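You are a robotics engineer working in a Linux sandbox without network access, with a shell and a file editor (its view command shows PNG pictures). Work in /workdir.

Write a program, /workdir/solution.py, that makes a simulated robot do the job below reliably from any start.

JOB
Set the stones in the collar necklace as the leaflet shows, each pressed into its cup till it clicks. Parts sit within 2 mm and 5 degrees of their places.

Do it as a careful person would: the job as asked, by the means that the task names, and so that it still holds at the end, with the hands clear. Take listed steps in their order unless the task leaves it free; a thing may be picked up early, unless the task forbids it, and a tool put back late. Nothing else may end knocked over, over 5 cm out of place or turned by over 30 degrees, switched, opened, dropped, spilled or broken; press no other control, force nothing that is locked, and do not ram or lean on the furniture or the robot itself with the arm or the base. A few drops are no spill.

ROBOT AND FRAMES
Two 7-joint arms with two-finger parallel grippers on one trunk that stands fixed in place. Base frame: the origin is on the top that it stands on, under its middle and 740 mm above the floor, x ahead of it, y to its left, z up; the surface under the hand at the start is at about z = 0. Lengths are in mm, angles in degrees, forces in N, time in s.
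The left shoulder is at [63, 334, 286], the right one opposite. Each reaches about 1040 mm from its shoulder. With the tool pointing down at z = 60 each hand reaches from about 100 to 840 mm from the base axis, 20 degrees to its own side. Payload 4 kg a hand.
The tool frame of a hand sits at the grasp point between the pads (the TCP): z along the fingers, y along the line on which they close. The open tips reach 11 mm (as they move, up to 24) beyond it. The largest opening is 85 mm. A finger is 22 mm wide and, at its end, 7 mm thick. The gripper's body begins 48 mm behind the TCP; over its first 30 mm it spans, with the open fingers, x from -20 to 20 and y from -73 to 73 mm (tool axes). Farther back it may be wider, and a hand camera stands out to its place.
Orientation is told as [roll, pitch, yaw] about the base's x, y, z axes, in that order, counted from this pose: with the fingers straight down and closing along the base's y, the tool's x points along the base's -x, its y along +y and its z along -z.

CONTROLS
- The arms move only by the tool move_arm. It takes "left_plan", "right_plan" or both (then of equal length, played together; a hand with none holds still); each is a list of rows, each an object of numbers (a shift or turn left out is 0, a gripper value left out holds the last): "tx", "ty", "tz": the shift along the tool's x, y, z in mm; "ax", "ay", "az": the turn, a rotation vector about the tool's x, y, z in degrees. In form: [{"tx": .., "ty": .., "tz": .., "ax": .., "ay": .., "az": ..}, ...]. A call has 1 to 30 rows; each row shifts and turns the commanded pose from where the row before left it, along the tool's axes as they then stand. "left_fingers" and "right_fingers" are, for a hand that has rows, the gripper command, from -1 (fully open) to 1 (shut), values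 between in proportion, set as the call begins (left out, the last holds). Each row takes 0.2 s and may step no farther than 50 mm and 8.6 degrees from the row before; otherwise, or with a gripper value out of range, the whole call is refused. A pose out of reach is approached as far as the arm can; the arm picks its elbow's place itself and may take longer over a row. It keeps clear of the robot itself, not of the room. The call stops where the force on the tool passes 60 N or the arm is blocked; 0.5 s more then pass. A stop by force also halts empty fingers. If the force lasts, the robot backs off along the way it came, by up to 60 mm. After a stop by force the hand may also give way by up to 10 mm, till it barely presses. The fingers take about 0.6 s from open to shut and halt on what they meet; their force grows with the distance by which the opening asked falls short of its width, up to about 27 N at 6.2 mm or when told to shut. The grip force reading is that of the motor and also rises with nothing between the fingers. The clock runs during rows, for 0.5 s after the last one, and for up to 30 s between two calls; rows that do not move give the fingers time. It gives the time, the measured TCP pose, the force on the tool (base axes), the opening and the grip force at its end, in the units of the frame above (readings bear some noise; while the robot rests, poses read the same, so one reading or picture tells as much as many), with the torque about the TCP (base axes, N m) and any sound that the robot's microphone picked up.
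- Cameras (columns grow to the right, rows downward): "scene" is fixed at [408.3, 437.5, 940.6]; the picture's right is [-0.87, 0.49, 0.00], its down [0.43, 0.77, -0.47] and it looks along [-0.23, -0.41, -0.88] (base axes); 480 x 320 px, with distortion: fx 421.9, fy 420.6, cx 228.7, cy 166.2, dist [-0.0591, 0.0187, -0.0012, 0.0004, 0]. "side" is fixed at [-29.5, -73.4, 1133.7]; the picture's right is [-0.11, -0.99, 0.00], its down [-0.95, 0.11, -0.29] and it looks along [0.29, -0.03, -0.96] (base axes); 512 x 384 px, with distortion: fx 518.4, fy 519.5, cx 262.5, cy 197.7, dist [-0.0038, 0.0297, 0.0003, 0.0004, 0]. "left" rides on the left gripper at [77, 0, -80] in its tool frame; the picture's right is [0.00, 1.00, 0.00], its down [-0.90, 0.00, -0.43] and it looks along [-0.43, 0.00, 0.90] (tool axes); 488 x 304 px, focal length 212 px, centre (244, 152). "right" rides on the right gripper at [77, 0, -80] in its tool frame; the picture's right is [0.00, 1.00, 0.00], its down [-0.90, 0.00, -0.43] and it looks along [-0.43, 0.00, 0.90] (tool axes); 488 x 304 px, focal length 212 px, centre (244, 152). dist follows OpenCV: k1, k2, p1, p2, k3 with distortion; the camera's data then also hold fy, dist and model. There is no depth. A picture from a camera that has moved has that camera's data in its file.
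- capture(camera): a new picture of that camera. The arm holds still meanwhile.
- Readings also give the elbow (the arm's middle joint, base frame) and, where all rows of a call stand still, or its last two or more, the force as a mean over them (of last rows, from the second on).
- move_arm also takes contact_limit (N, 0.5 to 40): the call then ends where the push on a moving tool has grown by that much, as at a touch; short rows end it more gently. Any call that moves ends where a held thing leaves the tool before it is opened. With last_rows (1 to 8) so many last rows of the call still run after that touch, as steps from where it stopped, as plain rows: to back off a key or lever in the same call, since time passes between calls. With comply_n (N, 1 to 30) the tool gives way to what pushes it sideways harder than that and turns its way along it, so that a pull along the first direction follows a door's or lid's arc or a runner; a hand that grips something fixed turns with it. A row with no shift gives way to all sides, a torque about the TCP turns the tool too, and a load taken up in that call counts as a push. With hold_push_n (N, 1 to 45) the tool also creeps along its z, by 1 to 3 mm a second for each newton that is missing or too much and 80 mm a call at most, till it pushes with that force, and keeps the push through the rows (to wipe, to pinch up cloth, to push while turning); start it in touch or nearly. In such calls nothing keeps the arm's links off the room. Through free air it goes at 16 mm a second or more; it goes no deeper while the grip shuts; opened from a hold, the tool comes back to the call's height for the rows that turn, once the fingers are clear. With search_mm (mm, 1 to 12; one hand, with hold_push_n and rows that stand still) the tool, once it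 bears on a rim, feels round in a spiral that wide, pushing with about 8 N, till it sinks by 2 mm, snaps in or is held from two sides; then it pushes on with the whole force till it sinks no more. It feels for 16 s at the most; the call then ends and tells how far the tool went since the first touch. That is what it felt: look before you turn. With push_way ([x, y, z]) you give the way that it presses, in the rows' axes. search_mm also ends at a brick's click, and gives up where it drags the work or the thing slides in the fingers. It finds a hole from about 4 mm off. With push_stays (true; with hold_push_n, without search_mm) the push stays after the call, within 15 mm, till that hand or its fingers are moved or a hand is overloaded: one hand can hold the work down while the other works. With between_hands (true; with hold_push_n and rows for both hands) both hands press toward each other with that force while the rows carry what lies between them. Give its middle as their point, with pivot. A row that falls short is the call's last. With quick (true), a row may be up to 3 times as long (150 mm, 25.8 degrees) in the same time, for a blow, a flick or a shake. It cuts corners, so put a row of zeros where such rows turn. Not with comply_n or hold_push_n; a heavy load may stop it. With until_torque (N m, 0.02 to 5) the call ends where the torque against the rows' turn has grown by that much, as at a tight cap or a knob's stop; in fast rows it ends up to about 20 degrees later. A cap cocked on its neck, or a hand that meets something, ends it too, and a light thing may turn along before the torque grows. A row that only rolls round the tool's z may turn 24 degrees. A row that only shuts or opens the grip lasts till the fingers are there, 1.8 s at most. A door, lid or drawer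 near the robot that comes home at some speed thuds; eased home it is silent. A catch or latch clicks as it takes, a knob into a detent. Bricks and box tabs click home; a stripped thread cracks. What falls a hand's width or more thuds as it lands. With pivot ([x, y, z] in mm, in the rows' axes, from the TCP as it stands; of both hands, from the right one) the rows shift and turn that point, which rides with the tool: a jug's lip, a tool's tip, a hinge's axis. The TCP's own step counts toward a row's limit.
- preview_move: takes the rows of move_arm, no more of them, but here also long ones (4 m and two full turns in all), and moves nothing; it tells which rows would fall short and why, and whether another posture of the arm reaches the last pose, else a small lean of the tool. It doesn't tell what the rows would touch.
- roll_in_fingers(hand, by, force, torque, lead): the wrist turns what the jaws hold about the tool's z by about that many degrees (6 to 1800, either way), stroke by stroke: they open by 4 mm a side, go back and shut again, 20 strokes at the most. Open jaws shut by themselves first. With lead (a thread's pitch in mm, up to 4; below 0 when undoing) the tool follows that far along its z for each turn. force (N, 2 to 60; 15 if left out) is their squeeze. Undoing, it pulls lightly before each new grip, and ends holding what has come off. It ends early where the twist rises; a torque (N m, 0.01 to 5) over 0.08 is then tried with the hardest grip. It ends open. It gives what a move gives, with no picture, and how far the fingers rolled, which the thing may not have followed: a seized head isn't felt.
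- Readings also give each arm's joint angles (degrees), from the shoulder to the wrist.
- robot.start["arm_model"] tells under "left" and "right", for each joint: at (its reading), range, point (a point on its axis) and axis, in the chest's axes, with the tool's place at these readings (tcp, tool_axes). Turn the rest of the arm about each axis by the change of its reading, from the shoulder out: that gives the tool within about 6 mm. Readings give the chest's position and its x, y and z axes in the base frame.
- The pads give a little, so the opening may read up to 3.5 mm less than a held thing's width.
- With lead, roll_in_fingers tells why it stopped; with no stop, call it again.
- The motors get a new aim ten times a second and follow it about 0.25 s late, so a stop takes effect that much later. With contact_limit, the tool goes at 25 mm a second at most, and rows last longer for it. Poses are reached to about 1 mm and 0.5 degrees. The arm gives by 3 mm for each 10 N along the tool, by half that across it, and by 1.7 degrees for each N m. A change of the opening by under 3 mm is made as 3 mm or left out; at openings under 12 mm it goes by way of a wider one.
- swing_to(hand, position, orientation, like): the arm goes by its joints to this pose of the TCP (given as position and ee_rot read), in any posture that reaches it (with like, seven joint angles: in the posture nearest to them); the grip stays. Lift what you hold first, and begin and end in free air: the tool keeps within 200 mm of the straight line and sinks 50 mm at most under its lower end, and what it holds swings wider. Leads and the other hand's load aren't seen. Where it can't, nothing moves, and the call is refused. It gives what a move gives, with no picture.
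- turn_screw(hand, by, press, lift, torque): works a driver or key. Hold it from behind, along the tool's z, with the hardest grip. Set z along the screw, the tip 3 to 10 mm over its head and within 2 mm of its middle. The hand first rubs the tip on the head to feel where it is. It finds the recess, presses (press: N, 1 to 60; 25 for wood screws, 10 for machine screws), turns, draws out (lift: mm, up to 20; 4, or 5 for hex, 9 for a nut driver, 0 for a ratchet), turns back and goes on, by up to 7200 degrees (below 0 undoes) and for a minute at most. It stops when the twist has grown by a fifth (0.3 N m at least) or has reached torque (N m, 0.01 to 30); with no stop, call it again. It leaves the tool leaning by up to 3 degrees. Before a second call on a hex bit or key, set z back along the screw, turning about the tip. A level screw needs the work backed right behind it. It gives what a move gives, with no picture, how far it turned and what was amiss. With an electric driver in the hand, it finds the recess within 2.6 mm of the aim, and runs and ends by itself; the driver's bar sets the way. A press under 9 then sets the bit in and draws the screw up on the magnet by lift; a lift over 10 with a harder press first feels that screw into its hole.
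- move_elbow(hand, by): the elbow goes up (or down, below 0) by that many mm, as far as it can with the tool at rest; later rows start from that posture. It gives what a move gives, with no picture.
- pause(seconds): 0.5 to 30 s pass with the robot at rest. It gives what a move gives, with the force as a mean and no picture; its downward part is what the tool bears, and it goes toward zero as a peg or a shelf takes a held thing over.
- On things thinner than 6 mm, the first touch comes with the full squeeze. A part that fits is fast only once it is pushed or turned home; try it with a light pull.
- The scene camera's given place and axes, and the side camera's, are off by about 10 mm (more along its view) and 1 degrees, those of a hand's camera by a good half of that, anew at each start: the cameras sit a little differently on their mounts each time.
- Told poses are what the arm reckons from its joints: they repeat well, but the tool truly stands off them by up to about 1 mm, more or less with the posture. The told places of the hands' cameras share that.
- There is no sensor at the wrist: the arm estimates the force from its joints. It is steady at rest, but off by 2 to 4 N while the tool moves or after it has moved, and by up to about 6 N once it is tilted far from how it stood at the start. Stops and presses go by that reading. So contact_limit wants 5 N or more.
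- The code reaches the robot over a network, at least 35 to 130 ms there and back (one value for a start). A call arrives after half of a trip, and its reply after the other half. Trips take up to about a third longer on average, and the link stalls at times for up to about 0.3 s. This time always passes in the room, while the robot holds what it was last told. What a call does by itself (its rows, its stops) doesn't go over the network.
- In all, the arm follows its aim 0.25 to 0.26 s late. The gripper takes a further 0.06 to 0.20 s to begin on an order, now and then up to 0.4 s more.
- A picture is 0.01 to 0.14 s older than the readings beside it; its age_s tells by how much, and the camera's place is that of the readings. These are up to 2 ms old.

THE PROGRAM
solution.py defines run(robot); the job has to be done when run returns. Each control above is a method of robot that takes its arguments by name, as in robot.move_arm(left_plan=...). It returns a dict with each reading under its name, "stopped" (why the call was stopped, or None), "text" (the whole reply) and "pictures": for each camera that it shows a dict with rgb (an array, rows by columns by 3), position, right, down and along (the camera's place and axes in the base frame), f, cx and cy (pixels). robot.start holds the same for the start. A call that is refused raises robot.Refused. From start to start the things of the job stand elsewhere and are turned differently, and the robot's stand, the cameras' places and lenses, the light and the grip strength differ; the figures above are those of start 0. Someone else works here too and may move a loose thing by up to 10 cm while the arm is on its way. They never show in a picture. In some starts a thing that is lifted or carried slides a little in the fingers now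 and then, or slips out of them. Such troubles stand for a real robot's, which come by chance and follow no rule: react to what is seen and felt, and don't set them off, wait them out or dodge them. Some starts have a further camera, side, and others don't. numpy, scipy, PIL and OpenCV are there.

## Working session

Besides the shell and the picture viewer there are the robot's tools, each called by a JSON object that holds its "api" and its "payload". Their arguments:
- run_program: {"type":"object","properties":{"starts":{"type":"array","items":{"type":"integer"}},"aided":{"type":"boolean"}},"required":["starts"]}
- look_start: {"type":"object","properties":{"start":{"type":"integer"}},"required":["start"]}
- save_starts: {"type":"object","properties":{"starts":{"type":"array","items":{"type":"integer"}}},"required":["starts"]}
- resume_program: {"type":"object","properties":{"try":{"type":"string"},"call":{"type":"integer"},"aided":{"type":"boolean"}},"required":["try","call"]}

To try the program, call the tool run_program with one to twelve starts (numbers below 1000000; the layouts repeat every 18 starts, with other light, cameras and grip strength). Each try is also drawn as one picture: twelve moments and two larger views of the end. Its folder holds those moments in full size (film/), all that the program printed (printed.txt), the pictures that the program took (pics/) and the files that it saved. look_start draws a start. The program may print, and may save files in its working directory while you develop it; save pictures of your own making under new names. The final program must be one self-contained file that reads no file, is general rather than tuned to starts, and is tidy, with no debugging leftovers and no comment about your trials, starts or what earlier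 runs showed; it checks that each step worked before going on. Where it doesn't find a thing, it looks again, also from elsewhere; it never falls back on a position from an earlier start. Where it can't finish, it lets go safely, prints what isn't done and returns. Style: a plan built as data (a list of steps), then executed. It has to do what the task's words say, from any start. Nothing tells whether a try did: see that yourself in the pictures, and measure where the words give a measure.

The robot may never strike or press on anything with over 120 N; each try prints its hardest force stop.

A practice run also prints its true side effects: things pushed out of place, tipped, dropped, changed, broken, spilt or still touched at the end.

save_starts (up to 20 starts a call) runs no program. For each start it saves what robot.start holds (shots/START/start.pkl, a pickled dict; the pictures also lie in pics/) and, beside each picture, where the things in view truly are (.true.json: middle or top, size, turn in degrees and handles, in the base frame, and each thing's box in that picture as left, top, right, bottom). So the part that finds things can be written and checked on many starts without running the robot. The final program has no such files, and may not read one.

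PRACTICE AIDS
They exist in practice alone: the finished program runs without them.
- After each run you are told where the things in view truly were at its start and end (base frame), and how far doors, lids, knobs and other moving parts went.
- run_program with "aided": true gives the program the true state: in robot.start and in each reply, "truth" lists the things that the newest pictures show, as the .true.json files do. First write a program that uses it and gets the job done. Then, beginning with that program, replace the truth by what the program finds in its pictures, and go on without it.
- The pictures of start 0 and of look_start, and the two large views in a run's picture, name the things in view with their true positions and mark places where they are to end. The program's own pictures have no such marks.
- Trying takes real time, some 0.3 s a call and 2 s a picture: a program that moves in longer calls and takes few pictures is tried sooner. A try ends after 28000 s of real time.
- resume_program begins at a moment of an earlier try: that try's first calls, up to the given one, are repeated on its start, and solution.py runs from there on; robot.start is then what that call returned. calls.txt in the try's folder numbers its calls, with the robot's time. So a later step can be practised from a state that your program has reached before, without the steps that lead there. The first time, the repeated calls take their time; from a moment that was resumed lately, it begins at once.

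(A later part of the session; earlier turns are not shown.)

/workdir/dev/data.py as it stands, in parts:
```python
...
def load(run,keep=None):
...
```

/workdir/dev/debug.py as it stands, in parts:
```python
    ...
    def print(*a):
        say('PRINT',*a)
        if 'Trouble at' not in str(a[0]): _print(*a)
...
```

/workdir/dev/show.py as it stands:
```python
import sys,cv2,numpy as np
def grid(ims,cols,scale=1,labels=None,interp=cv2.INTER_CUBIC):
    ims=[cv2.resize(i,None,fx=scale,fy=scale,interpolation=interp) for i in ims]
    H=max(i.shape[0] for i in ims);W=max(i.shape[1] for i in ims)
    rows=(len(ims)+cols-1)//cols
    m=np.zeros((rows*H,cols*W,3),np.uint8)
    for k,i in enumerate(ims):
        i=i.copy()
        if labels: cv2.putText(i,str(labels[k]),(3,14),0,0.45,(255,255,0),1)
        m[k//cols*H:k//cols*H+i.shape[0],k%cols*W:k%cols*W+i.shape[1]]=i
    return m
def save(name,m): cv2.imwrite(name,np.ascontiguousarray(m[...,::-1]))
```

View /workdir/start0/pics/000_scene.png

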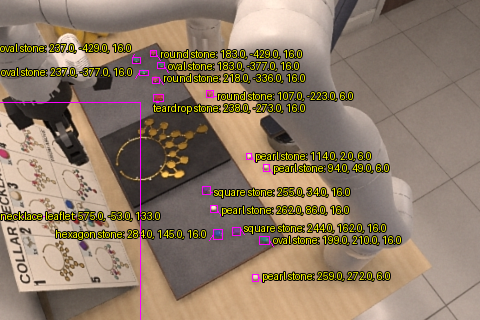

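{"api": "run_program", "payload": {"starts": [54,55,56,58,59,60,62,64,66,67,68,69], "aided": true}}

```text
start 54: the program ran to its end; ended at 636 s after 507 calls; force stops 0; side effects: none; picture: runs/024_start54/film.png
truly, at the start (base frame, mm): pearl stone middle [94.0, 49.0, 6.0], turned -49.0 degrees; round stone middle [107.0, -223.0, 6.0], turned 11.0 degrees; pearl stone middle [262.0, 86.0, 16.0], turned 54.0 degrees; round stone middle [218.0, -336.0, 16.0], turned 81.0 degrees; pearl stone middle [259.0, 272.0, 6.0], turned 171.0 degrees; round stone middle [183.0, -429.0, 16.0], turned -31.0 degrees; pearl stone middle [114.0, 2.0, 6.0], turned 76.0 degrees; oval stone middle [199.0, 210.0, 16.0], turned 41.0 degrees; square stone middle [244.0, 162.0, 16.0], turned -60.0 degrees; oval stone middle [237.0, -377.0, 16.0], turned -124.0 degrees; oval stone middle [237.0, -429.0, 16.0], turned -131.0 degrees; square stone middle [255.0, 34.0, 16.0], turned -123.0 degrees; oval stone middle [183.0, -377.0, 16.0], turned -145.0 degrees; hexagon stone middle [284.0, 145.0, 16.0], turned -83.0 degrees; teardrop stone middle [238.0, -273.0, 16.0], turned -88.0 degrees; necklace leaflet middle [575.0, -53.0, 133.0], turned -93.0 degrees
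truly, at the end (base frame, mm): pearl stone middle [323.0, -186.0, 30.0], turned -99.0 degrees; round stone middle [278.0, -114.0, 30.0], turned 89.0 degrees; pearl stone middle [284.0, -85.0, 30.0], turned 41.0 degrees; round stone middle [299.0, -169.0, 30.0], turned 124.0 degrees; pearl stone middle [325.0, -43.0, 30.0], turned 112.0 degrees; round stone middle [300.0, -60.0, 30.0], turned -60.0 degrees; pearl stone middle [283.0, -144.0, 30.0], turned 47.0 degrees; oval stone middle [294.0, -202.0, 30.0], turned 89.0 degrees; square stone middle [266.0, -56.0, 30.0], turned -90.0 degrees; oval stone middle [250.0, -134.0, 30.0], turned 89.0 degrees; oval stone middle [295.0, -27.0, 30.0], turned 90.0 degrees; square stone middle [265.0, -172.0, 30.0], turned 179.0 degrees; oval stone middle [251.0, -94.0, 30.0], turned -91.0 degrees; hexagon stone middle [222.0, -114.0, 30.0], turned -90.0 degrees; teardrop stone middle [186.0, -113.0, 30.0], turned -90.0 degrees; collar necklace middle [294.0, -114.0, 25.0], turned -91.0 degrees
All stones are set.

start 55: the program ran to its end; ended at 707 s after 523 calls; force stops 0; side effects: none; picture: runs/024_start55/film.png
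truly, at the start (base frame, mm): pearl stone middle [142.0, 237.0, 6.0], turned 88.0 degrees; round stone middle [135.0, -259.0, 6.0], turned -120.0 degrees; pearl stone middle [238.0, 157.0, 16.0], turned 21.0 degrees; round stone middle [211.0, -272.0, 16.0], turned -52.0 degrees; pearl stone middle [214.0, 112.0, 16.0], turned -90.0 degrees; round stone middle [233.0, -429.0, 16.0], turned -31.0 degrees; pearl stone middle [207.0, 49.0, 16.0], turned -22.0 degrees; oval stone middle [226.0, 254.0, 6.0], turned 57.0 degrees; square stone middle [283.0, 273.0, 6.0], turned 130.0 degrees; oval stone middle [287.0, -377.0, 16.0], turned -124.0 degrees; oval stone middle [287.0, -429.0, 16.0], turned -131.0 degrees; square stone middle [168.0, 46.0, 6.0], turned 107.0 degrees; oval stone middle [233.0, -377.0, 16.0], turned -145.0 degrees; hexagon stone middle [133.0, 127.0, 6.0], turned 62.0 degrees; teardrop stone middle [288.0, -273.0, 16.0], turned -88.0 degrees; polishing cloth middle [368.0, -625.0, 18.0], its own corners [[276.0, -570.0, 11.0], [274.0, -638.0, 8.0], [445.0, -659.0, 1.0], [460.0, -559.0, 2.0]], 27% lying open
truly, at the end (base frame, mm): pearl stone middle [373.0, -46.0, 30.0], turned 44.0 degrees; round stone middle [349.0, -172.0, 30.0], turned 180.0 degrees; pearl stone middle [373.0, -189.0, 30.0], turned -8.0 degrees; round stone middle [327.0, -118.0, 30.0], turned -33.0 degrees; pearl stone middle [333.0, -88.0, 30.0], turned -119.0 degrees; round stone middle [349.0, -63.0, 30.0], turned -91.0 degrees; pearl stone middle [333.0, -147.0, 30.0], turned -22.0 degrees; oval stone middle [343.0, -30.0, 30.0], turned -90.0 degrees; square stone middle [315.0, -59.0, 30.0], turned -180.0 degrees; oval stone middle [300.0, -138.0, 30.0],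 turned -88.0 degrees; oval stone middle [344.0, -205.0, 30.0], turned -90.0 degrees; square stone middle [315.0, -176.0, 30.0], turned 90.0 degrees; oval stone middle [300.0, -97.0, 30.0], turned 92.0 degrees; hexagon stone middle [271.0, -118.0, 30.0], turned 30.0 degrees; teardrop stone middle [235.0, -118.0, 30.0], turned -90.0 degrees; collar necklace middle [344.0, -118.0, 25.0], turned -90.0 degrees
All stones are set.

start 56: the program ran to its end; ended at 816 s after 583 calls; force stops 0; side effects: none; picture: runs/024_start56/film.png
truly, at the start (base frame, mm): pearl stone middle [225.0, 227.0, 16.0], turned 72.0 degrees; round stone middle [218.0, -300.0, 16.0], turned 168.0 degrees; pearl stone middle [178.0, 277.0, 6.0], turned 28.0 degrees; round stone middle [106.0, -249.0, 6.0], turned 176.0 degrees; pearl stone middle [180.0, 244.0, 6.0], turned -81.0 degrees; round stone middle [233.0, -429.0, 16.0], turned -31.0 degrees; pearl stone middle [136.0, 35.0, 6.0], turned 51.0 degrees; oval stone middle [306.0, 275.0, 6.0], turned 143.0 degrees; square stone middle [179.0, 122.0, 6.0], turned 42.0 degrees; oval stone middle [287.0, -377.0, 16.0], turned -124.0 degrees; oval stone middle [287.0, -429.0, 16.0], turned -131.0 degrees; square stone middle [156.0, 106.0, 6.0], turned 81.0 degrees; oval stone middle [233.0, -377.0, 16.0], turned -145.0 degrees; hexagon stone middle [274.0, 210.0, 16.0], turned -117.0 degrees; teardrop stone middle [288.0, -273.0, 16.0], turned -88.0 degrees; polishing cloth middle [368.0, -625.0, 18.0], its own corners [[276.0, -570.0, 11.0], [274.0, -638.0, 8.0], [445.0, -659.0, 1.0], [460.0, -559.0, 2.0]], 27% lying open
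truly, at the end (base frame, mm): pearl stone middle [334.0, -91.0, 30.0], turned 29.0 degrees; round stone middle [328.0, -120.0, 30.0], turned -178.0 degrees; pearl stone middle [374.0, -49.0, 30.0], turned -2.0 degrees; round stone middle [350.0, -174.0, 30.0], turned 85.0 degrees; pearl stone middle [375.0, -191.0, 30.0], turned -139.0 degrees; round stone middle [350.0, -66.0, 30.0], turned -91.0 degrees; pearl stone middle [334.0, -149.0, 30.0], turned 6.0 degrees; oval stone middle [344.0, -32.0, 30.0], turned 90.0 degrees; square stone middle [316.0, -62.0, 30.0], turned 90.0 degrees; oval stone middle [301.0, -141.0, 30.0], turned -89.0 degrees; oval stone middle [345.0, -208.0, 30.0], turned -89.0 degrees; square stone middle [317.0, -178.0, 30.0], turned 90.0 degrees; oval stone middle [301.0, -100.0, 30.0], turned 90.0 degrees; hexagon stone middle [272.0, -121.0, 30.0], turned -149.0 degrees; teardrop stone middle [236.0, -121.0, 30.0], turned -90.0 degrees; collar necklace middle [345.0, -120.0, 25.0], turned -90.0 degrees
All stones are set.

start 58: the program ran to its end; ended at 619 s after 488 calls; force stops 0; side effects: none; picture: runs/024_start58/film.png
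truly, at the start (base frame, mm): pearl stone middle [226.0, 17.0, 16.0], turned -129.0 degrees; round stone middle [94.0, -232.0, 6.0], turned 128.0 degrees; pearl stone middle [190.0, 89.0, 7.0], turned 95.0 degrees; round stone middle [136.0, -268.0, 6.0], turned -137.0 degrees; pearl stone middle [144.0, 31.0, 6.0], turned 85.0 degrees; round stone middle [233.0, -429.0, 16.0], turned -31.0 degrees; pearl stone middle [248.0, 274.0, 6.0], turned 81.0 degrees; oval stone middle [158.0, -7.0, 6.0], turned 8.0 degrees; square stone middle [337.0, 231.0, 16.0], turned 139.0 degrees; oval stone middle [287.0, -377.0, 16.0], turned -124.0 degrees; oval stone middle [287.0, -429.0, 16.0], turned -131.0 degrees; square stone middle [228.0, 203.0, 16.0], turned 106.0 degrees; oval stone middle [233.0, -377.0, 16.0], turned -145.0 degrees; hexagon stone middle [337.0, 144.0, 16.0], turned 23.0 degrees; teardrop stone middle [288.0, -273.0, 16.0], turned -88.0 degrees; collar necklace middle [344.0, -118.0, 25.0], turned -90.0 degrees
truly, at the end (base frame, mm): pearl stone middle [338.0, -149.0, 30.0], turned -176.0 degrees; round stone middle [354.0, -174.0, 30.0], turned 59.0 degrees; pearl stone middle [378.0, -191.0, 30.0], turned 106.0 degrees; round stone middle [332.0, -119.0, 30.0], turned -64.0 degrees; pearl stone middle [338.0, -90.0, 30.0], turned 34.0 degrees; round stone middle [354.0, -65.0, 30.0], turned -91.0 degrees; pearl stone middle [378.0, -48.0, 30.0], turned 41.0 degrees; oval stone middle [305.0, -140.0, 30.0], turned 91.0 degrees; square stone middle [320.0, -61.0, 30.0], turned -180.0 degrees; oval stone middle [305.0, -99.0, 30.0], turned -90.0 degrees; oval stone middle [349.0, -32.0, 30.0], turned -90.0 degrees; square stone middle [320.0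, -178.0, 30.0], turned 90.0 degrees; oval stone middle [349.0, -207.0, 30.0], turned 91.0 degrees; hexagon stone middle [276.0, -119.0, 30.0], turned -30.0 degrees; teardrop stone middle [240.0, -119.0, 30.0], turned -90.0 degrees; collar necklace middle [349.0, -119.0, 25.0], turned -90.0 degrees
All stones are set.

start 59: the program ran to its end; ended at 633 s after 483 calls; force stops 0; side effects: none; picture: runs/024_start59/film.png
truly, at the start (base frame, mm): pearl stone middle [179.0, 272.0, 6.0], turned 133.0 degrees; round stone middle [47.0, -245.0, 6.0], turned 92.0 degrees; pearl stone middle [217.0, 204.0, 16.0], turned -177.0 degrees; round stone middle [88.0, -232.0, 6.0], turned 140.0 degrees; pearl stone middle [139.0, 40.0, 6.0], turned 167.0 degrees; pearl stone middle [252.0, 240.0, 6.0], turned -141.0 degrees; oval stone middle [89.0, 52.0, 6.0], turned 3.0 degrees; square stone middle [87.0, 123.0, 6.0], turned 118.0 degrees; oval stone middle [237.0, -377.0, 16.0], turned -124.0 degrees; oval stone middle [237.0, -429.0, 16.0], turned -131.0 degrees; square stone middle [144.0, 223.0, 6.0], turned 15.0 degrees; oval stone middle [183.0, -377.0, 16.0], turned -145.0 degrees; hexagon stone middle [200.0, 19.0, 16.0], turned -144.0 degrees; teardrop stone middle [238.0, -273.0, 16.0], turned -88.0 degrees; necklace leaflet middle [570.0, -7.0, 133.0], turned -87.0 degrees; polishing cloth middle [318.0, -625.0, 18.0], its own corners [[226.0, -570.0, 11.0], [224.0, -638.0, 8.0], [395.0, -659.0, 1.0], [410.0, -559.0, 2.0]], 27% lying open
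truly, at the end (base frame, mm): pearl stone middle [322.0, -47.0, 30.0], turned 105.0 degrees; round stone middle [298.0, -172.0, 30.0], turned 92.0 degrees; pearl stone middle [282.0, -89.0, 30.0], turned 172.0 degrees; round stone middle [276.0, -118.0, 30.0], turned -177.0 degrees; pearl stone middle [282.0, -147.0, 30.0], turned 141.0 degrees; round stone middle [298.0, -64.0, 30.0], turned -59.0 degrees; pearl stone middle [322.0, -189.0, 30.0], turned -114.0 degrees; oval stone middle [249.0, -139.0, 30.0], turned -90.0 degrees; square stone middle [264.0, -176.0, 30.0], turned 0.0 degrees; oval stone middle [249.0, -98.0, 30.0], turned -90.0 degrees; oval stone middle [293.0, -31.0, 30.0], turned 89.0 degrees; square stone middle [264.0, -60.0, 30.0], turned 1.0 degrees; oval stone middle [293.0, -206.0, 30.0], turned -91.0 degrees; hexagon stone middle [220.0, -118.0, 30.0], turned -90.0 degrees; teardrop stone middle [184.0, -118.0, 30.0], turned -90.0 degrees; collar necklace middle [293.0, -118.0, 25.0], turned -90.0 degrees
All stones are set.

start 60: the program ran to its end; ended at 618 s after 484 calls; force stops 0; side effects: none; picture: runs/024_start60/film.png
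truly, at the start (base frame, mm): pearl stone middle [221.0, 181.0, 16.0], turned -176.0 degrees; round stone middle [153.0, -303.0, 6.0], turned -63.0 degrees; pearl stone middle [139.0, 107.0, 6.0], turned 87.0 degrees; round stone middle [127.0, -255.0, 6.0], turned -45.0 degrees; pearl stone middle [298.0, 258.0, 6.0], turned -146.0 degrees; round stone middle [233.0, -429.0, 16.0], turned -31.0 degrees; pearl stone middle [170.0, 156.0, 6.0], turned -35.0 degrees; oval stone middle [157.0, 21.0, 6.0], turned 165.0 degrees; square stone middle [136.0, 258.0, 6.0], turned -152.0 degrees; oval stone middle [287.0, -377.0, 16.0], turned -124.0 degrees; oval stone middle [287.0, -429.0, 16.0], turned -131.0 degrees; square stone middle [149.0, 70.0, 6.0], turned -50.0 degrees; oval stone middle [233.0, -377.0, 16.0], turned -145.0 degrees; hexagon stone middle [196.0, 226.0, 11.0], turned 86.0 degrees; teardrop stone middle [288.0, -273.0, 16.0], turned -88.0 degrees; polishing cloth middle [368.0, -625.0, 18.0], its own corners [[276.0, -570.0, 11.0], [274.0, -638.0, 8.0], [445.0, -659.0, 1.0], [460.0, -559.0, 2.0]], 27% lying open
truly, at the end (base frame, mm): pearl stone middle [374.0, -190.0, 30.0], turned 143.0 degrees; round stone middle [328.0, -119.0, 30.0], turned -150.0 degrees; pearl stone middle [334.0, -148.0, 30.0], turned 60.0 degrees; round stone middle [350.0, -65.0, 30.0], turned -31.0 degrees; pearl stone middle [374.0, -48.0, 30.0], turned -164.0 degrees; round stone middle [350.0, -173.0, 30.0], turned -1.0 degrees; pearl stone middle [334.0, -90.0, 30.0], turned -83.0 degrees; oval stone middle [301.0, -139.0, 30.0], turned 89.0 degrees; square stone middle [316.0, -61.0, 30.0], turned -180.0 degrees; oval stone middle [301.0, -99.0, 30.0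], turned -90.0 degrees; oval stone middle [344.0, -31.0, 30.0], turned -90.0 degrees; square stone middle [316.0, -177.0, 30.0], turned -89.0 degrees; oval stone middle [345.0, -207.0, 30.0], turned 90.0 degrees; hexagon stone middle [272.0, -119.0, 30.0], turned 90.0 degrees; teardrop stone middle [236.0, -119.0, 30.0], turned -90.0 degrees; collar necklace middle [345.0, -119.0, 25.0], turned -90.0 degrees
All stones are set.

start 62: the program ran to its end; ended at 706 s after 529 calls; force stops 0; side effects: none; picture: runs/024_start62/film.png
truly, at the start (base frame, mm): pearl stone middle [196.0, 271.0, 7.0], turned -9.0 degrees; round stone middle [169.0, -321.0, 6.0], turned -174.0 degrees; pearl stone middle [334.0, 129.0, 16.0], turned 168.0 degrees; round stone middle [88.0, -247.0, 6.0], turned 78.0 degrees; pearl stone middle [258.0, 273.0, 6.0], turned 33.0 degrees; round stone middle [233.0, -429.0, 16.0], turned -31.0 degrees; pearl stone middle [151.0, 238.0, 6.0], turned 11.0 degrees; oval stone middle [278.0, 229.0, 16.0], turned 35.0 degrees; square stone middle [277.0, 21.0, 16.0], turned -130.0 degrees; oval stone middle [287.0, -377.0, 16.0], turned -124.0 degrees; oval stone middle [287.0, -429.0, 16.0], turned -131.0 degrees; square stone middle [159.0, 96.0, 6.0], turned 167.0 degrees; oval stone middle [233.0, -377.0, 16.0], turned -145.0 degrees; hexagon stone middle [222.0, 283.0, 6.0], turned 9.0 degrees; teardrop stone middle [288.0, -273.0, 16.0], turned -88.0 degrees; polishing cloth middle [368.0, -625.0, 18.0], its own corners [[276.0, -570.0, 11.0], [274.0, -638.0, 8.0], [445.0, -659.0, 1.0], [460.0, -559.0, 2.0]], 27% lying open
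truly, at the end (base frame, mm): pearl stone middle [374.0, -48.0, 30.0], turned -29.0 degrees; round stone middle [349.0, -65.0, 30.0], turned -178.0 degrees; pearl stone middle [333.0, -148.0, 30.0], turned 138.0 degrees; round stone middle [327.0, -119.0, 30.0], turned -60.0 degrees; pearl stone middle [374.0, -190.0, 30.0], turned -30.0 degrees; round stone middle [349.0, -173.0, 30.0], turned 1.0 degrees; pearl stone middle [333.0, -90.0, 30.0], turned -24.0 degrees; oval stone middle [344.0, -207.0, 30.0], turned 90.0 degrees; square stone middle [316.0, -177.0, 30.0], turned 180.0 degrees; oval stone middle [300.0, -139.0, 30.0], turned -88.0 degrees; oval stone middle [344.0, -31.0, 30.0], turned -90.0 degrees; square stone middle [316.0, -61.0, 30.0], turned -179.0 degrees; oval stone middle [300.0, -99.0, 30.0], turned -91.0 degrees; hexagon stone middle [271.0, -119.0, 30.0], turned -90.0 degrees; teardrop stone middle [235.0, -119.0, 30.0], turned -89.0 degrees; collar necklace middle [344.0, -119.0, 25.0], turned -90.0 degrees
All stones are set.

start 64: the program ran to its end; ended at 690 s after 518 calls; force stops 0; side effects: none; picture: runs/024_start64/film.png
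truly, at the start (base frame, mm): pearl stone middle [293.0, 268.0, 6.0], turned 139.0 degrees; round stone middle [81.0, -256.0, 6.0], turned -146.0 degrees; pearl stone middle [151.0, 242.0, 6.0], turned 8.0 degrees; round stone middle [157.0, -333.0, 6.0], turned -114.0 degrees; pearl stone middle [269.0, 229.0, 16.0], turned 35.0 degrees; round stone middle [233.0, -429.0, 16.0], turned -31.0 degrees; pearl stone middle [169.0, 72.0, 7.0], turned -85.0 degrees; oval stone middle [135.0, 63.0, 6.0], turned 19.0 degrees; square stone middle [193.0, 272.0, 6.0], turned -4.0 degrees; oval stone middle [287.0, -377.0, 16.0], turned -124.0 degrees; oval stone middle [287.0, -429.0, 16.0], turned -131.0 degrees; square stone middle [324.0, 186.0, 16.0], turned -86.0 degrees; oval stone middle [233.0, -377.0, 16.0], turned -145.0 degrees; hexagon stone middle [160.0, 149.0, 6.0], turned 30.0 degrees; teardrop stone middle [288.0, -273.0, 16.0], turned -88.0 degrees; necklace leaflet middle [631.0, -12.0, 133.0], turned -89.0 degrees
truly, at the end (base frame, mm): pearl stone middle [376.0, -189.0, 30.0], turned 92.0 degrees; round stone middle [351.0, -172.0, 30.0], turned -149.0 degrees; pearl stone middle [375.0, -47.0, 30.0], turned -25.0 degrees; round stone middle [329.0, -118.0, 30.0], turned 123.0 degrees; pearl stone middle [335.0, -89.0, 30.0], turned 3.0 degrees; round stone middle [351.0, -64.0, 30.0], turned -92.0 degrees; pearl stone middle [335.0, -147.0, 30.0], turned -59.0 degrees; oval stone middle [302.0, -138.0, 30.0], turned -89.0 degrees; square stone middle [317.0, -60.0, 30.0], turned -89.0 degrees; oval stone middle [302.0, -98.0, 30.0], turned -90.0 degrees; oval stone middle [346.0, -30.0, 30.0], turned -91.0 degrees; square stone middle [318.0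, -176.0, 30.0], turned -89.0 degrees; oval stone middle [346.0, -206.0, 30.0], turned 91.0 degrees; hexagon stone middle [273.0, -118.0, 30.0], turned -30.0 degrees; teardrop stone middle [237.0, -118.0, 30.0], turned -90.0 degrees; collar necklace middle [346.0, -118.0, 25.0], turned -90.0 degrees
All stones are set.

start 66: the program ran to its end; ended at 552 s after 451 calls; force stops 0; side effects: none; picture: runs/024_start66/film.png
truly, at the start (base frame, mm): pearl stone middle [196.0, 274.0, 6.0], turned -10.0 degrees; round stone middle [183.0, -325.0, 16.0], turned -119.0 degrees; pearl stone middle [245.0, 276.0, 6.0], turned 121.0 degrees; round stone middle [117.0, -233.0, 6.0], turned 0.0 degrees; pearl stone middle [260.0, 129.0, 16.0], turned 52.0 degrees; round stone middle [183.0, -429.0, 16.0], turned -31.0 degrees; pearl stone middle [143.0, 291.0, 6.0], turned -58.0 degrees; oval stone middle [220.0, 29.0, 16.0], turned 51.0 degrees; square stone middle [186.0, 230.0, 16.0], turned 103.0 degrees; oval stone middle [237.0, -377.0, 16.0], turned -124.0 degrees; oval stone middle [237.0, -429.0, 16.0], turned -131.0 degrees; square stone middle [121.0, 69.0, 6.0], turned 106.0 degrees; oval stone middle [183.0, -377.0, 16.0], turned -145.0 degrees; hexagon stone middle [112.0, 21.0, 6.0], turned -143.0 degrees; teardrop stone middle [238.0, -273.0, 16.0], turned -88.0 degrees; necklace leaflet middle [563.0, -99.0, 133.0], turned -93.0 degrees
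truly, at the end (base frame, mm): pearl stone middle [323.0, -190.0, 30.0], turned -58.0 degrees; round stone middle [277.0, -119.0, 30.0], turned -119.0 degrees; pearl stone middle [283.0, -90.0, 30.0], turned 89.0 degrees; round stone middle [299.0, -173.0, 30.0], turned -92.0 degrees; pearl stone middle [283.0, -148.0, 30.0], turned 34.0 degrees; round stone middle [299.0, -65.0, 30.0], turned -60.0 degrees; pearl stone middle [323.0, -48.0, 30.0], turned -90.0 degrees; oval stone middle [250.0, -139.0, 30.0], turned 90.0 degrees; square stone middle [265.0, -61.0, 30.0], turned 1.0 degrees; oval stone middle [250.0, -99.0, 30.0], turned -91.0 degrees; oval stone middle [293.0, -31.0, 30.0], turned 90.0 degrees; square stone middle [265.0, -177.0, 30.0], turned 0.0 degrees; oval stone middle [294.0, -207.0, 30.0], turned -88.0 degrees; hexagon stone middle [221.0, -119.0, 30.0], turned -149.0 degrees; teardrop stone middle [185.0, -119.0, 30.0], turned -90.0 degrees; collar necklace middle [294.0, -119.0, 25.0], turned -90.0 degrees
All stones are set.

start 67: the program ran to its end; ended at 752 s after 561 calls; force stops 0; side effects: none; picture: runs/024_start67/film.png
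truly, at the start (base frame, mm): pearl stone middle [253.0, 260.0, 6.0], turned 5.0 degrees; round stone middle [179.0, -322.0, 6.0], turned -140.0 degrees; pearl stone middle [280.0, 132.0, 16.0], turned 52.0 degrees; round stone middle [147.0, -291.0, 6.0], turned -22.0 degrees; pearl stone middle [194.0, 64.0, 6.0], turned -176.0 degrees; round stone middle [233.0, -429.0, 16.0], turned -31.0 degrees; pearl stone middle [157.0, 121.0, 6.0], turned -129.0 degrees; oval stone middle [164.0, 252.0, 6.0], turned -124.0 degrees; square stone middle [212.0, 102.0, 16.0], turned 164.0 degrees; oval stone middle [287.0, -377.0, 16.0], turned -124.0 degrees; oval stone middle [287.0, -429.0, 16.0], turned -131.0 degrees; square stone middle [323.0, 285.0, 6.0], turned 108.0 degrees; oval stone middle [233.0, -377.0, 16.0], turned -145.0 degrees; hexagon stone middle [211.0, 251.0, 6.0], turned -84.0 degrees; teardrop stone middle [288.0, -273.0, 16.0], turned -88.0 degrees; polishing cloth middle [368.0, -625.0, 18.0], its own corners [[276.0, -570.0, 11.0], [274.0, -638.0, 8.0], [445.0, -659.0, 1.0], [460.0, -559.0, 2.0]], 27% lying open
truly, at the end (base frame, mm): pearl stone middle [376.0, -190.0, 30.0], turned -56.0 degrees; round stone middle [351.0, -65.0, 30.0], turned 0.0 degrees; pearl stone middle [335.0, -90.0, 30.0], turned 37.0 degrees; round stone middle [329.0, -119.0, 30.0], turned 69.0 degrees; pearl stone middle [375.0, -48.0, 30.0], turned 152.0 degrees; round stone middle [352.0, -173.0, 30.0], turned -3.0 degrees; pearl stone middle [335.0, -148.0, 30.0], turned -176.0 degrees; oval stone middle [345.0, -31.0, 30.0], turned -90.0 degrees; square stone middle [318.0, -178.0, 30.0], turned -179.0 degrees; oval stone middle [303.0, -140.0, 30.0],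 turned -90.0 degrees; oval stone middle [347.0, -207.0, 30.0], turned -90.0 degrees; square stone middle [317.0, -61.0, 30.0], turned 91.0 degrees; oval stone middle [302.0, -99.0, 30.0], turned 91.0 degrees; hexagon stone middle [273.0, -120.0, 30.0], turned 31.0 degrees; teardrop stone middle [237.0, -120.0, 30.0], turned -90.0 degrees; collar necklace middle [346.0, -119.0, 25.0], turned -89.0 degrees
All stones are set.

start 68: the program ran to its end; ended at 688 s after 506 calls; force stops 0; side effects: none; picture: runs/024_start68/film.png
truly, at the start (base frame, mm): pearl stone middle [189.0, 30.0, 7.0], turned -95.0 degrees; round stone middle [133.0, -222.0, 6.0], turned 132.0 degrees; pearl stone middle [224.0, 129.0, 16.0], turned 71.0 degrees; round stone middle [264.0, -327.0, 16.0], turned -173.0 degrees; pearl stone middle [168.0, 223.0, 6.0], turned -139.0 degrees; round stone middle [233.0, -429.0, 16.0], turned -31.0 degrees; pearl stone middle [268.0, 83.0, 16.0], turned -176.0 degrees; oval stone middle [228.0, 292.0, 6.0], turned 169.0 degrees; square stone middle [265.0, 117.0, 16.0], turned -166.0 degrees; oval stone middle [287.0, -377.0, 16.0], turned -124.0 degrees; oval stone middle [287.0, -429.0, 16.0], turned -131.0 degrees; square stone middle [159.0, -2.0, 6.0], turned -150.0 degrees; oval stone middle [233.0, -377.0, 16.0], turned -145.0 degrees; hexagon stone middle [149.0, 149.0, 6.0], turned -87.0 degrees; teardrop stone middle [288.0, -273.0, 16.0], turned -88.0 degrees; necklace leaflet middle [615.0, -132.0, 133.0], turned -92.0 degrees
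truly, at the end (base frame, mm): pearl stone middle [334.0, -146.0, 30.0], turned -62.0 degrees; round stone middle [351.0, -171.0, 30.0], turned 148.0 degrees; pearl stone middle [334.0, -87.0, 30.0], turned 40.0 degrees; round stone middle [328.0, -117.0, 30.0], turned -148.0 degrees; pearl stone middle [375.0, -188.0, 30.0], turned 163.0 degrees; round stone middle [350.0, -62.0, 30.0], turned -91.0 degrees; pearl stone middle [375.0, -45.0, 30.0], turned -180.0 degrees; oval stone middle [345.0, -29.0, 30.0], turned 90.0 degrees; square stone middle [317.0, -58.0, 30.0], turned -179.0 degrees; oval stone middle [302.0, -137.0, 30.0], turned -89.0 degrees; oval stone middle [345.0, -204.0, 30.0], turned -88.0 degrees; square stone middle [317.0, -175.0, 30.0], turned -179.0 degrees; oval stone middle [301.0, -96.0, 30.0], turned 91.0 degrees; hexagon stone middle [272.0, -117.0, 30.0], turned -150.0 degrees; teardrop stone middle [236.0, -117.0, 30.0], turned -90.0 degrees; collar necklace middle [345.0, -117.0, 25.0], turned -90.0 degrees
All stones are set.

start 69: the program ran to its end; ended at 697 s after 540 calls; force stops 0; side effects: none; picture: runs/024_start69/film.png
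truly, at the start (base frame, mm): pearl stone middle [130.0, 92.0, 6.0], turned 78.0 degrees; round stone middle [107.0, -241.0, 6.0], turned -33.0 degrees; pearl stone middle [122.0, 139.0, 6.0], turned 177.0 degrees; round stone middle [13.0, -241.0, 6.0], turned -164.0 degrees; pearl stone middle [191.0, 264.0, 7.0], turned 177.0 degrees; round stone middle [183.0, -429.0, 16.0], turned -31.0 degrees; pearl stone middle [120.0, 192.0, 6.0], turned -98.0 degrees; oval stone middle [157.0, 196.0, 16.0], turned -124.0 degrees; square stone middle [280.0, 111.0, 16.0], turned 5.0 degrees; oval stone middle [237.0, -377.0, 16.0], turned -124.0 degrees; oval stone middle [237.0, -429.0, 16.0], turned -131.0 degrees; square stone middle [230.0, 184.0, 16.0], turned 163.0 degrees; oval stone middle [183.0, -377.0, 16.0], turned -145.0 degrees; hexagon stone middle [269.0, 228.0, 16.0], turned 164.0 degrees; teardrop stone middle [238.0, -273.0, 16.0], turned -88.0 degrees; polishing cloth middle [318.0, -625.0, 18.0], its own corners [[226.0, -570.0, 11.0], [224.0, -638.0, 8.0], [395.0, -659.0, 1.0], [410.0, -559.0, 2.0]], 27% lying open
truly, at the end (base frame, mm): pearl stone middle [324.0, -46.0, 30.0], turned -178.0 degrees; round stone middle [278.0, -118.0, 30.0], turned 180.0 degrees; pearl stone middle [283.0, -88.0, 30.0], turned 116.0 degrees; round stone middle [299.0, -172.0, 30.0], turned -150.0 degrees; pearl stone middle [324.0, -189.0, 30.0], turned 145.0 degrees; round stone middle [300.0, -63.0, 30.0], turned -59.0 degrees; pearl stone middle [283.0, -147.0, 30.0], turned -143.0 degrees; oval stone middle [294.0, -205.0, 30.0], turned -90.0 degrees; square stone middle [266.0, -176.0, 30.0], turned 0.0 degrees; oval stone middle [251.0, -138.0, 30.0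], turned 90.0 degrees; oval stone middle [294.0, -30.0, 30.0], turned -90.0 degrees; square stone middle [266.0, -59.0, 30.0], turned 180.0 degrees; oval stone middle [251.0, -97.0, 30.0], turned -90.0 degrees; hexagon stone middle [222.0, -118.0, 30.0], turned 150.0 degrees; teardrop stone middle [185.0, -117.0, 30.0], turned -90.0 degrees; collar necklace middle [294.0, -118.0, 25.0], turned -90.0 degrees
All stones are set.
```

```bash
cd /workdir; for s in 54 55 56 58 59 60 62 64 66 67 68 69; do echo "== $s"; grep -E "PRINT|STOP|stray|HEARD|made up|no way" runs/024_start$s/dbg.txt | cut -c1-170 | grep -v "All stones" | head -20; done; cat dev/data.py; ls runs/024_start54
```

```text
== 54
#189    made up [0.99 1.11 0.10] [-0.71 -0.19 0.10]
#223    STOP stopped in row 9 (left hand): the arm was blocked (arm near the robot's body); the command (0.70 -0.90 1.30) (1.20 1.50 -0.40) (52.70 78.30 -84.70 61.60 83.0
#223 PRINT Trouble at "step 3, set round": stopped in row 9 (left hand): the arm was blocked (arm near the robot's body); the commanded pose is now the measured one.
#287    made up [1.23 -0.30 0.20] [-0.87 -0.20 0.00]
#309    made up [-0.39 1.12 1.77] [0.51 -0.48 -0.73]
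#316    made up [0.83 1.32 0.70] [-1.27 -0.68 -0.40]
#317    made up [-1.27 -0.68 -0.40] [0.23 0.32 1.10]
#329    no way [241.4 -19.2 74.3 40.0 -0.00 -0.00 0.00] [203.5 -29.1 74.0 157.0 0.00 -20.0 0.00]
#345    made up [-0.20 0.64 1.40] [-0.50 -1.06 -1.00]
#346    made up [-0.50 -1.06 -1.00] [-0.30 0.74 0.20]
#362 PRINT Trouble at "step 4, set oval": the stone didn't snap in and was taken out.
#380    made up [-0.63 0.87 1.14] [0.57 -0.83 -0.86]
#381    made up [0.57 -0.83 -0.86] [0.07 -0.03 -0.16]
#460    made up [-2.57 -0.97 0.11] [0.63 0.23 -0.59]
#467    made up [-1.22 0.20 -0.40] [1.08 -0.30 0.00]
#485    made up [1.02 -0.64 -0.95] [-0.88 0.16 0.55]
== 55
#116    made up [-0.05 1.30 1.15] [-0.35 -0.60 -0.35]
#166    made up [-0.35 1.09 1.05] [-0.15 -0.21 -0.75]
#173    made up [-1.44 -0.20 -0.50] [0.76 0.50 -0.20]
#274    made up [-0.56 1.20 -0.93] [0.54 0.50 -0.23]
#281    made up [-0.35 0.99 0.70] [-0.15 -0.11 -1.10]
#303    made up [-0.37 -1.25 0.07] [-0.37 0.45 0.07]
#310    made up [-0.39 -0.81 -0.80] [0.31 0.29 0.50]
#338    made up [-0.09 2.00 0.50] [-0.59 -0.50 -0.80]
#359    made up [-0.31 1.11 1.89] [0.19 -0.29 -1.01]
#475    made up [-1.19 -0.32 0.21] [0.31 -0.32 0.11]
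#503    made up [-0.91 -0.58 0.75] [-0.11 1.02 0.15]
== 56
#65    no way [649.6 75.2 152.2 253.5 -0.00 0.00 -0.00] [269.4 125.1 130.1 87.0 0.00 15.0 -0.00]
#65    no way [649.6 75.2 152.2 253.5 -0.00 0.00 -0.00] [230.9 123.9 130.1 108.2 0.00 15.0 -0.00]
#65    no way [649.6 75.2 152.2 253.5 -0.00 0.00 -0.00] [293.4 114.7 111.8 257.4 -0.00 -15.0 -0.00]
#65    no way [649.6 75.2 152.2 253.5 -0.00 0.00 -0.00] [265.7 107.7 137.0 304.4 0.00 -15.0 -0.00]
#65    no way [649.6 75.2 152.2 253.5 -0.00 0.00 -0.00] [304.5 122.0 116.0 70.1 -0.00 28.0 0.00]
#88    made up [-1.27 0.82 0.55] [-0.07 -0.38 -0.85]
#198    made up [-0.25 -1.12 -0.92] [0.05 1.08 -0.72]
#199    made up [0.05 1.08 -0.72] [-0.05 -0.42 0.98]
#234    made up [-2.70 8.95 2.69] [0.60 3.75 -1.21]
#235    made up [0.60 3.75 -1.21] [-0.30 -0.15 0.59]
#253    made up [7.38 -0.21 -2.63] [2.48 -0.01 1.47]
#254    made up [2.48 -0.01 1.47] [-0.12 0.39 -0.93]
#261    made up [-7.96 5.17 4.28] [-3.56 -0.23 -0.92]
#262    made up [-3.56 -0.23 -0.92] [-0.16 -0.63 0.18]
#304    no way [235.8 -1.04 76.0 35.5 -0.00 0.00 -0.00] [181.0 -15.7 74.0 150.1 0.00 -20.0 0.00]
#304    no way [235.8 -1.04 76.0 35.5 -0.00 0.00 -0.00] [180.7 -15.8 74.0 129.5 0.00 -20.0 -0.00]
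#304    no way [235.8 -1.04 76.0 35.5 -0.00 0.00 -0.00] [181.0 -15.3 73.8 207.9 0.00 -20.0 -0.00]
#314    made up [15.0 -0.77 -5.63] [9.63 1.13 -1.23]
#315    made up [9.63 1.13 -1.23] [5.43 0.63 -0.13]
#322    made up [0.49 2.30 0.14] [0.09 -0.40 -0.16]
== 58
#106 PRINT Trouble at "step 2, set pearl": there is no way to take the pearl stone.
#141    made up [-0.93 0.77 -0.40] [0.17 -0.63 1.00]
#166    made up [1.15 -0.00 0.40] [-1.05 -0.40 -0.30]
#195    made up [-1.53 -0.01 -0.58] [0.97 -0.71 0.02]
#196    made up [0.97 -0.71 0.02] [0.07 0.39 0.02]
#203    made up [-1.36 -0.17 -0.70] [0.04 0.43 0.50]
#227    made up [0.13 -1.91 0.20] [0.03 1.19 -0.60]
#228    made up [0.03 1.19 -0.60] [-0.77 -0.01 -0.20]
#255    made up [1.14 -0.56 0.70] [-0.26 -0.36 -0.90]
#330    made up [-1.84 0.15 -0.83] [-0.04 0.15 0.17]
#358    made up [-1.15 0.41 -0.83] [0.15 -0.09 0.87]
#365    made up [-0.80 0.86 -0.30] [0.40 -0.54 -0.30]
#385    made up [0.89 0.94 -0.37] [-1.11 -0.46 0.13]
#386    made up [-1.11 -0.46 0.13] [0.49 -0.06 -0.07]
#441    made up [-1.71 -0.18 -1.39] [-0.41 0.62 0.11]
#448    made up [-1.53 -0.03 -0.40] [1.37 0.67 0.50]
#449    made up [1.37 0.67 0.50] [-0.23 -0.63 -0.20]
== 59
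#104    made up [1.60 0.17 1.25] [-1.40 -0.23 -1.05]
#105    made up [-1.40 -0.23 -1.05] [0.20 0.57 0.05]
#152    made up [1.15 1.15 1.45] [-1.05 -0.85 -1.35]
#153    made up [-1.05 -0.85 -1.35] [0.35 0.45 0.35]
#160    made up [-0.84 -0.97 -0.00] [-0.04 0.83 0.40]
#188    made up [-1.75 -0.69 1.72] [1.15 0.11 -1.08]
#189    made up [1.15 0.11 -1.08] [0.15 0.11 0.02]
#196    made up [-0.40 -1.38 0.80] [0.10 0.82 -0.10]
#267    made up [-0.30 1.10 0.63] [-0.40 0.00 -0.47]
#274    made up [-1.29 0.03 -0.00] [0.01 -0.27 -0.30]
#286    no way [240.8 -0.59 76.1 35.8 -0.00 -0.00 0.00] [184.7 -15.3 74.0 149.8 0.00 -20.0 0.00]
#286    no way [240.8 -0.59 76.1 35.8 -0.00 -0.00 0.00] [184.9 -15.1 74.0 170.4 0.00 -20.0 0.00]
#301    made up [0.91 0.41 0.70] [-0.19 -0.49 -0.70]
#385    made up [0.69 1.14 -0.03] [0.39 -0.86 0.17]
#408    made up [1.54 0.54 0.99] [-0.76 0.04 -1.01]
#409    made up [-0.76 0.04 -1.01] [0.54 -0.16 0.19]
== 60
#162 PRINT Trouble at "step 3, set round": the left arm fell short at row 7 (row 7: the arm would meet the robot's body; short by 11.0 mm and 0.0 degrees).
#237    made up [-0.95 0.17 0.90] [0.25 0.17 -0.10]
#311    made up [1.52 0.09 0.57] [-0.78 -0.81 -0.83]
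#312    made up [-0.78 -0.81 -0.83] [0.42 0.29 -0.13]
#447    made up [-0.47 0.95 -1.19] [0.63 0.15 1.21]
#448    made up [0.63 0.15 1.21] [0.13 -0.15 -0.09]
== 62
#153    made up [1.82 1.25 -0.08] [-0.98 -1.05 -0.48]
#154    made up [-0.98 -1.05 -0.48] [-0.78 -0.05 -0.08]
#222    made up [-1.46 -0.69 -0.63] [0.24 0.61 -0.13]
#246    made up [-1.32 -0.61 -1.03] [0.48 0.09 0.77]
#263    STOP stopped in row 12 (left hand): the arm was blocked (arm near the robot's body); the comman (-2.50 -0.60 -0.10) (-0.10 -0.50 -0.80) (83.00 62.80 15.30 42.80 -
#263 PRINT Trouble at "step 3, set round": stopped in row 12 (left hand): the arm was blocked (arm near the robot's body); the commanded pose is now the measured one.
#274    made up [-1.73 0.39 -0.13] [0.67 -0.41 -0.43]
#281    made up [1.60 -1.94 -0.19] [-1.30 1.16 -0.79]
#282    made up [-1.30 1.16 -0.79] [0.10 -0.24 0.71]
#307    made up [0.26 0.35 1.77] [-1.34 -0.65 -0.33]
#308    made up [-1.34 -0.65 -0.33] [0.26 0.25 -0.43]
#315    made up [0.73 0.25 1.20] [-0.37 0.35 0.20]
#326    no way [235.7 -0.98 75.9 35.5 -0.00 -0.00 0.00] [180.6 -15.5 74.0 151.4 0.00 -20.0 0.00]
#326    no way [235.7 -0.98 75.9 35.5 -0.00 -0.00 0.00] [180.4 -15.6 74.0 130.8 0.00 -20.0 0.00]
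#326    no way [235.7 -0.98 75.9 35.5 -0.00 -0.00 0.00] [180.6 -15.2 73.8 209.2 -0.00 -20.0 0.00]
#336    made up [-3.90 0.11 -0.53] [1.70 -0.39 0.97]
#337    made up [1.70 -0.39 0.97] [-0.60 0.51 0.37]
#344    made up [-0.72 -1.57 -0.30] [0.58 0.93 0.40]
#362    made up [1.27 -0.43 -0.73] [-0.43 0.97 0.37]
#369    made up [-2.91 -0.78 0.30] [1.59 0.42 0.30]
== 64
#68    no way [605.3 76.0 136.6 235.6 -0.00 15.0 -0.00] [269.5 125.0 130.1 87.0 0.00 15.0 -0.00]
#68    no way [605.3 76.0 136.6 235.6 -0.00 15.0 -0.00] [231.0 123.9 130.1 108.2 0.00 15.0 -0.00]
#68    no way [605.3 76.0 136.6 235.6 -0.00 15.0 -0.00] [293.5 114.7 111.8 257.4 0.00 -15.0 0.00]
#68    no way [605.3 76.0 136.6 235.6 -0.00 15.0 -0.00] [265.9 107.7 137.0 304.4 -0.00 -15.0 0.00]
#68    no way [605.3 76.0 136.6 235.6 -0.00 15.0 -0.00] [304.6 122.0 116.0 70.1 -0.00 28.0 0.00]
#94    made up [-0.54 1.37 0.22] [0.06 -1.13 -0.18]
#182    made up [0.06 0.19 1.25] [0.06 0.19 -1.55]
#183    made up [0.06 0.19 -1.55] [0.06 -0.31 -0.15]
#223    made up [0.80 -1.03 0.57] [-0.40 0.37 0.17]
#230    made up [-1.03 -0.06 -0.70] [0.47 1.14 0.20]
#231    made up [0.47 1.14 0.20] [-0.03 -0.86 0.30]
#254    made up [-0.43 -0.94 0.67] [0.37 0.66 -0.63]
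#278    made up [0.80 -0.88 1.27] [-0.20 0.32 0.17]
#285    made up [-1.38 0.75 -0.70] [0.62 0.05 -0.40]
#310    made up [-1.00 -0.61 0.44] [0.20 0.59 -0.66]
#361    made up [1.36 -0.96 1.67] [-0.54 0.44 0.07]
#415    made up [1.14 -0.39 0.53] [-0.16 -0.19 -0.87]
#469    made up [-0.05 -1.18 0.91] [-0.25 1.22 -0.79]
#470    made up [-0.25 1.22 -0.79] [0.35 -0.08 -0.19]
== 66
#175    made up [-1.09 -0.60 1.28] [0.11 0.30 -1.12]
#205    made up [-0.80 -1.00 0.60] [0.40 1.00 -0.70]
#206    made up [0.40 1.00 -0.70] [0.60 -0.70 0.70]
#224    made up [-1.41 -0.19 0.07] [-0.01 0.31 0.07]
#251    made up [1.20 0.09 0.14] [-0.50 -0.41 0.14]
#275    made up [-1.20 -0.50 0.57] [0.20 0.80 -0.63]
#359    made up [-1.38 0.05 -0.50] [0.42 -0.15 0.10]
#405    made up [-1.86 -0.35 0.81] [0.74 -0.55 -0.99]
#406    made up [0.74 -0.55 -0.99] [-0.26 0.05 -0.09]
== 67
#45 PRINT Trouble at "calibrate the right camera": the cups can't be made out.
#67 PRINT Trouble at "calibrate the right camera": the cups can't be made out.
#117 PRINT Trouble at "step 2, set pearl": a finger came down on something.
#233    made up [-0.40 -1.26 4.22] [-0.40 0.04 -1.38]
#234    made up [-0.40 0.04 -1.38] [0.10 0.14 0.42]
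#241    made up [-0.66 -1.37 2.20] [0.64 0.73 -0.80]
#242    made up [0.64 0.73 -0.80] [0.04 -0.47 0.70]
#260    made up [-0.64 -0.50 2.17] [0.26 0.30 -0.83]
#368    no way [235.6 -0.84 76.1 35.5 -0.00 0.00 -0.00] [180.6 -15.3 74.0 150.5 0.00 -20.0 0.00]
#368    no way [235.6 -0.84 76.1 35.5 -0.00 0.00 -0.00] [180.3 -15.4 74.0 129.9 -0.00 -20.0 0.00]
#368    no way [235.6 -0.84 76.1 35.5 -0.00 0.00 -0.00] [180.6 -14.9 73.8 208.3 -0.00 -20.0 0.00]
#378    made up [-0.22 -1.36 0.57] [-0.12 0.34 0.17]
#385    made up [0.82 -1.17 -0.50] [-0.68 0.73 -0.30]
#407    made up [-0.38 1.13 -0.33] [0.02 0.03 -0.13]
#511    made up [-0.62 -1.57 -1.29] [0.58 0.63 0.21]
#540    made up [-0.28 0.95 0.75] [0.02 -0.75 -0.65]
== 68
#69    no way [230.7 80.3 130.1 251.8 0.00 15.0 0.00] [532.8 97.4 130.1 167.9 0.00 15.0 -0.00]
#130    made up [0.83 0.27 0.95] [-0.87 -0.43 -0.55]
#221    made up [-1.06 -0.89 -0.32] [0.74 0.91 -0.12]
#228    made up [-1.03 -0.64 0.40] [0.47 0.36 -1.20]
#229    made up [0.47 0.36 -1.20] [0.27 0.36 0.60]
#300    made up [-0.76 0.78 -0.93] [-0.76 0.18 0.27]
#317    no way [236.3 -0.87 76.0 35.6 0.00 0.00 -0.00] [180.7 -15.5 74.0 150.5 0.00 -20.0 -0.00]
#317    no way [236.3 -0.87 76.0 35.6 0.00 0.00 -0.00] [180.5 -15.6 74.0 129.9 0.00 -20.0 0.00]
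#317    no way [236.3 -0.87 76.0 35.6 0.00 0.00 -0.00] [180.7 -15.1 73.8 208.3 -0.00 -20.0 0.00]
#327    made up [-0.52 -0.89 0.97] [-0.52 -0.09 -0.43]
#334    made up [-0.60 -1.08 -0.10] [0.40 0.62 -0.30]
#355    made up [-1.60 0.61 -0.93] [0.60 0.11 0.07]
#457    made up [-0.65 -1.25 -0.89] [-0.25 0.95 0.11]
#464    made up [-0.54 -0.80 -0.80] [0.46 0.30 0.50]
#486    made up [1.31 2.03 0.85] [-0.59 -0.27 0.05]
== 69
#90    STOP stopped in row 9 (right hand): the held thing left the tool; the commanded pose is now the (1.00 0.40 1.00) (-0.60 0.00 0.10) (-43.90 -22.30 74.00 110.50 22.0
#90 PRINT Trouble at "step 2, set pearl": stopped in row 9 (right hand): the held thing left the tool; the commanded pose is now the measured one.
#240    made up [-1.94 -1.64 2.22] [1.36 0.36 -0.58]
#241    made up [1.36 0.36 -0.58] [0.06 0.56 0.72]
#248    made up [-0.49 -1.00 2.50] [-0.29 0.00 -1.70]
#249    made up [-0.29 0.00 -1.70] [0.61 -0.10 1.40]
#319    made up [-0.87 -0.10 0.87] [0.53 0.50 -0.83]
#448    STOP stopped in row 8 (right hand): the held thing left the tool; the commanded pose is now the (1.60 1.00 1.70) (-0.70 -1.10 1.70) (-37.90 -30.20 70.90 109.90 28
#448 PRINT Trouble at "step 5, set square": stopped in row 8 (right hand): the held thing left the tool; the commanded pose is now the measured one.
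#491    made up [1.44 -0.16 0.41] [-0.66 0.24 0.21]
import pickle,glob,sys,numpy as np,cv2,re
sys.path.insert(0,'/workdir/dev')
from show import *
np.set_printoptions(suppress=True,linewidth=200,precision=2)
for f in sorted(glob.glob('/workdir/dev/parts/[a-z]_*.py')): exec(compile(open(f).read(),f,'exec'))
exec(open('/workdir/dev/debug.py').read())
class FakeHand:
    def __init__(s,mount,bias): s.mount,s.bias=mount,bias
def cups_at(run):
    L=[(int(l.split()[0][1:])) for l in open(f'/workdir/runs/{run}/dbg.txt') if ' CUP ' in l]
    return lambda tag:sum(t<tag for t in L)-1
def new_cups(n=0): return [Cup(st,k,np.array([u,v,RIM_Z]),i<n) for i,(st,k,u,v) in enumerate(LEAFLET)]
def load(run,keep=None):
    d=pickle.load(open(f'/workdir/runs/{run}/log.pkl','rb')); out=[]; which=cups_at(run)
    for e in d['log']:
        if e['side'] not in d['hands'] or (keep and not keep(e)): continue
        m,b,bp,bR,*w=d['hands'][e['side']]
        if e['pic']['rgb'].ndim<3: e['pic']['rgb']=cv2.imdecode(e['pic']['rgb'],1)
        h=FakeHand(m,b); h.white=w[0] if w else None; h.told=Pose(*e['told']); h.opening=e['opening']
        v=View(h,e['pic']); v.tag=e['tag']; v.truth=e['truth']; v.run=run; v.side=e['side']; v.e=e; out.append(v)
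        v.board=Board(Pose(bp,bR),new_cups(max(0,which(v.tag))))
        if e.get('necklace'):
            v.board.necklace=Pose(*e['necklace'])
            for c,fl in zip(v.board.cups,e['filled']): c.filled=fl
    return out
calls.txt
dbg.txt
film
film.png
log.pkl
pics
printed.txt
solution.py
```

```bash
cd /workdir; cat > dev/t20.py <<'E'
import pickle,glob,numpy as np
res={}
for f in sorted(glob.glob('/workdir/runs/02[0-4]_start*/log.pkl')):
    L=pickle.load(open(f,'rb'))['log']
    for v in L:
        if 'held' in v and v.get('truth'):
            p,R=v['told']
            T=[t for t in v['truth'] if 'stone' in t['name']]
            if not T: continue
            t=min(T,key=lambda t:np.linalg.norm(np.array(t['centre'])-(p+R@[0,0,20])))
            if np.linalg.norm(np.array(t['centre'])-(p+R@[0,0,20]))>12: continue
            cy=np.degrees(np.arctan2(R[1,1],R[0,1]))
            res.setdefault(v['kind'],[]).append(t['yaw']-cy)
for k,a in res.items():
    a=np.radians(a); r=[(abs(np.exp(1j*n*a).mean()),n,np.degrees(np.angle(np.exp(1j*n*a).mean()))/n) for n in range(1,50)]
    print(k,len(a),[(round(x,2),n,round(ph,1)) for x,n,ph in sorted(r,reverse=True)[:5]])
E
python dev/t20.py
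```

```text
pearl 192 [(np.float64(0.22), 22, np.float64(6.3)), (np.float64(0.2), 23, np.float64(-3.8)), (np.float64(0.15), 36, np.float64(4.3)), (np.float64(0.15), 13, np.float64(-10.5)), (np.float64(0.15), 6, np.float64(23.8))]
round 149 [(np.float64(0.86), 12, np.float64(14.7)), (np.float64(0.59), 24, np.float64(-0.4)), (np.float64(0.39), 36, np.float64(4.5)), (np.float64(0.37), 8, np.float64(-1.0)), (np.float64(0.36), 23, np.float64(-6.6))]
oval 192 [(np.float64(0.97), 18, np.float64(-10.0)), (np.float64(0.92), 2, np.float64(-1.1)), (np.float64(0.9), 20, np.float64(8.9)), (np.float64(0.89), 16, np.float64(-11.1)), (np.float64(0.89), 36, np.float64(0.0))]
square 94 [(np.float64(1.0), 8, np.float64(0.1)), (np.float64(0.99), 16, np.float64(0.1)), (np.float64(0.98), 4, np.float64(-44.9)), (np.float64(0.97), 24, np.float64(0.1)), (np.float64(0.97), 12, np.float64(-14.9))]
teardrop 48 [(np.float64(0.99), 12, np.float64(-14.9)), (np.float64(0.97), 24, np.float64(0.1)), (np.float64(0.94), 2, np.float64(11.3)), (np.float64(0.93), 10, np.float64(15.9)), (np.float64(0.93), 36, np.float64(-4.9))]
hexagon 47 [(np.float64(1.0), 6, np.float64(-0.2)), (np.float64(0.99), 12, np.float64(-0.2)), (np.float64(0.99), 18, np.float64(-0.2)), (np.float64(0.98), 24, np.float64(-0.2)), (np.float64(0.96), 30, np.float64(-0.2))]
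```

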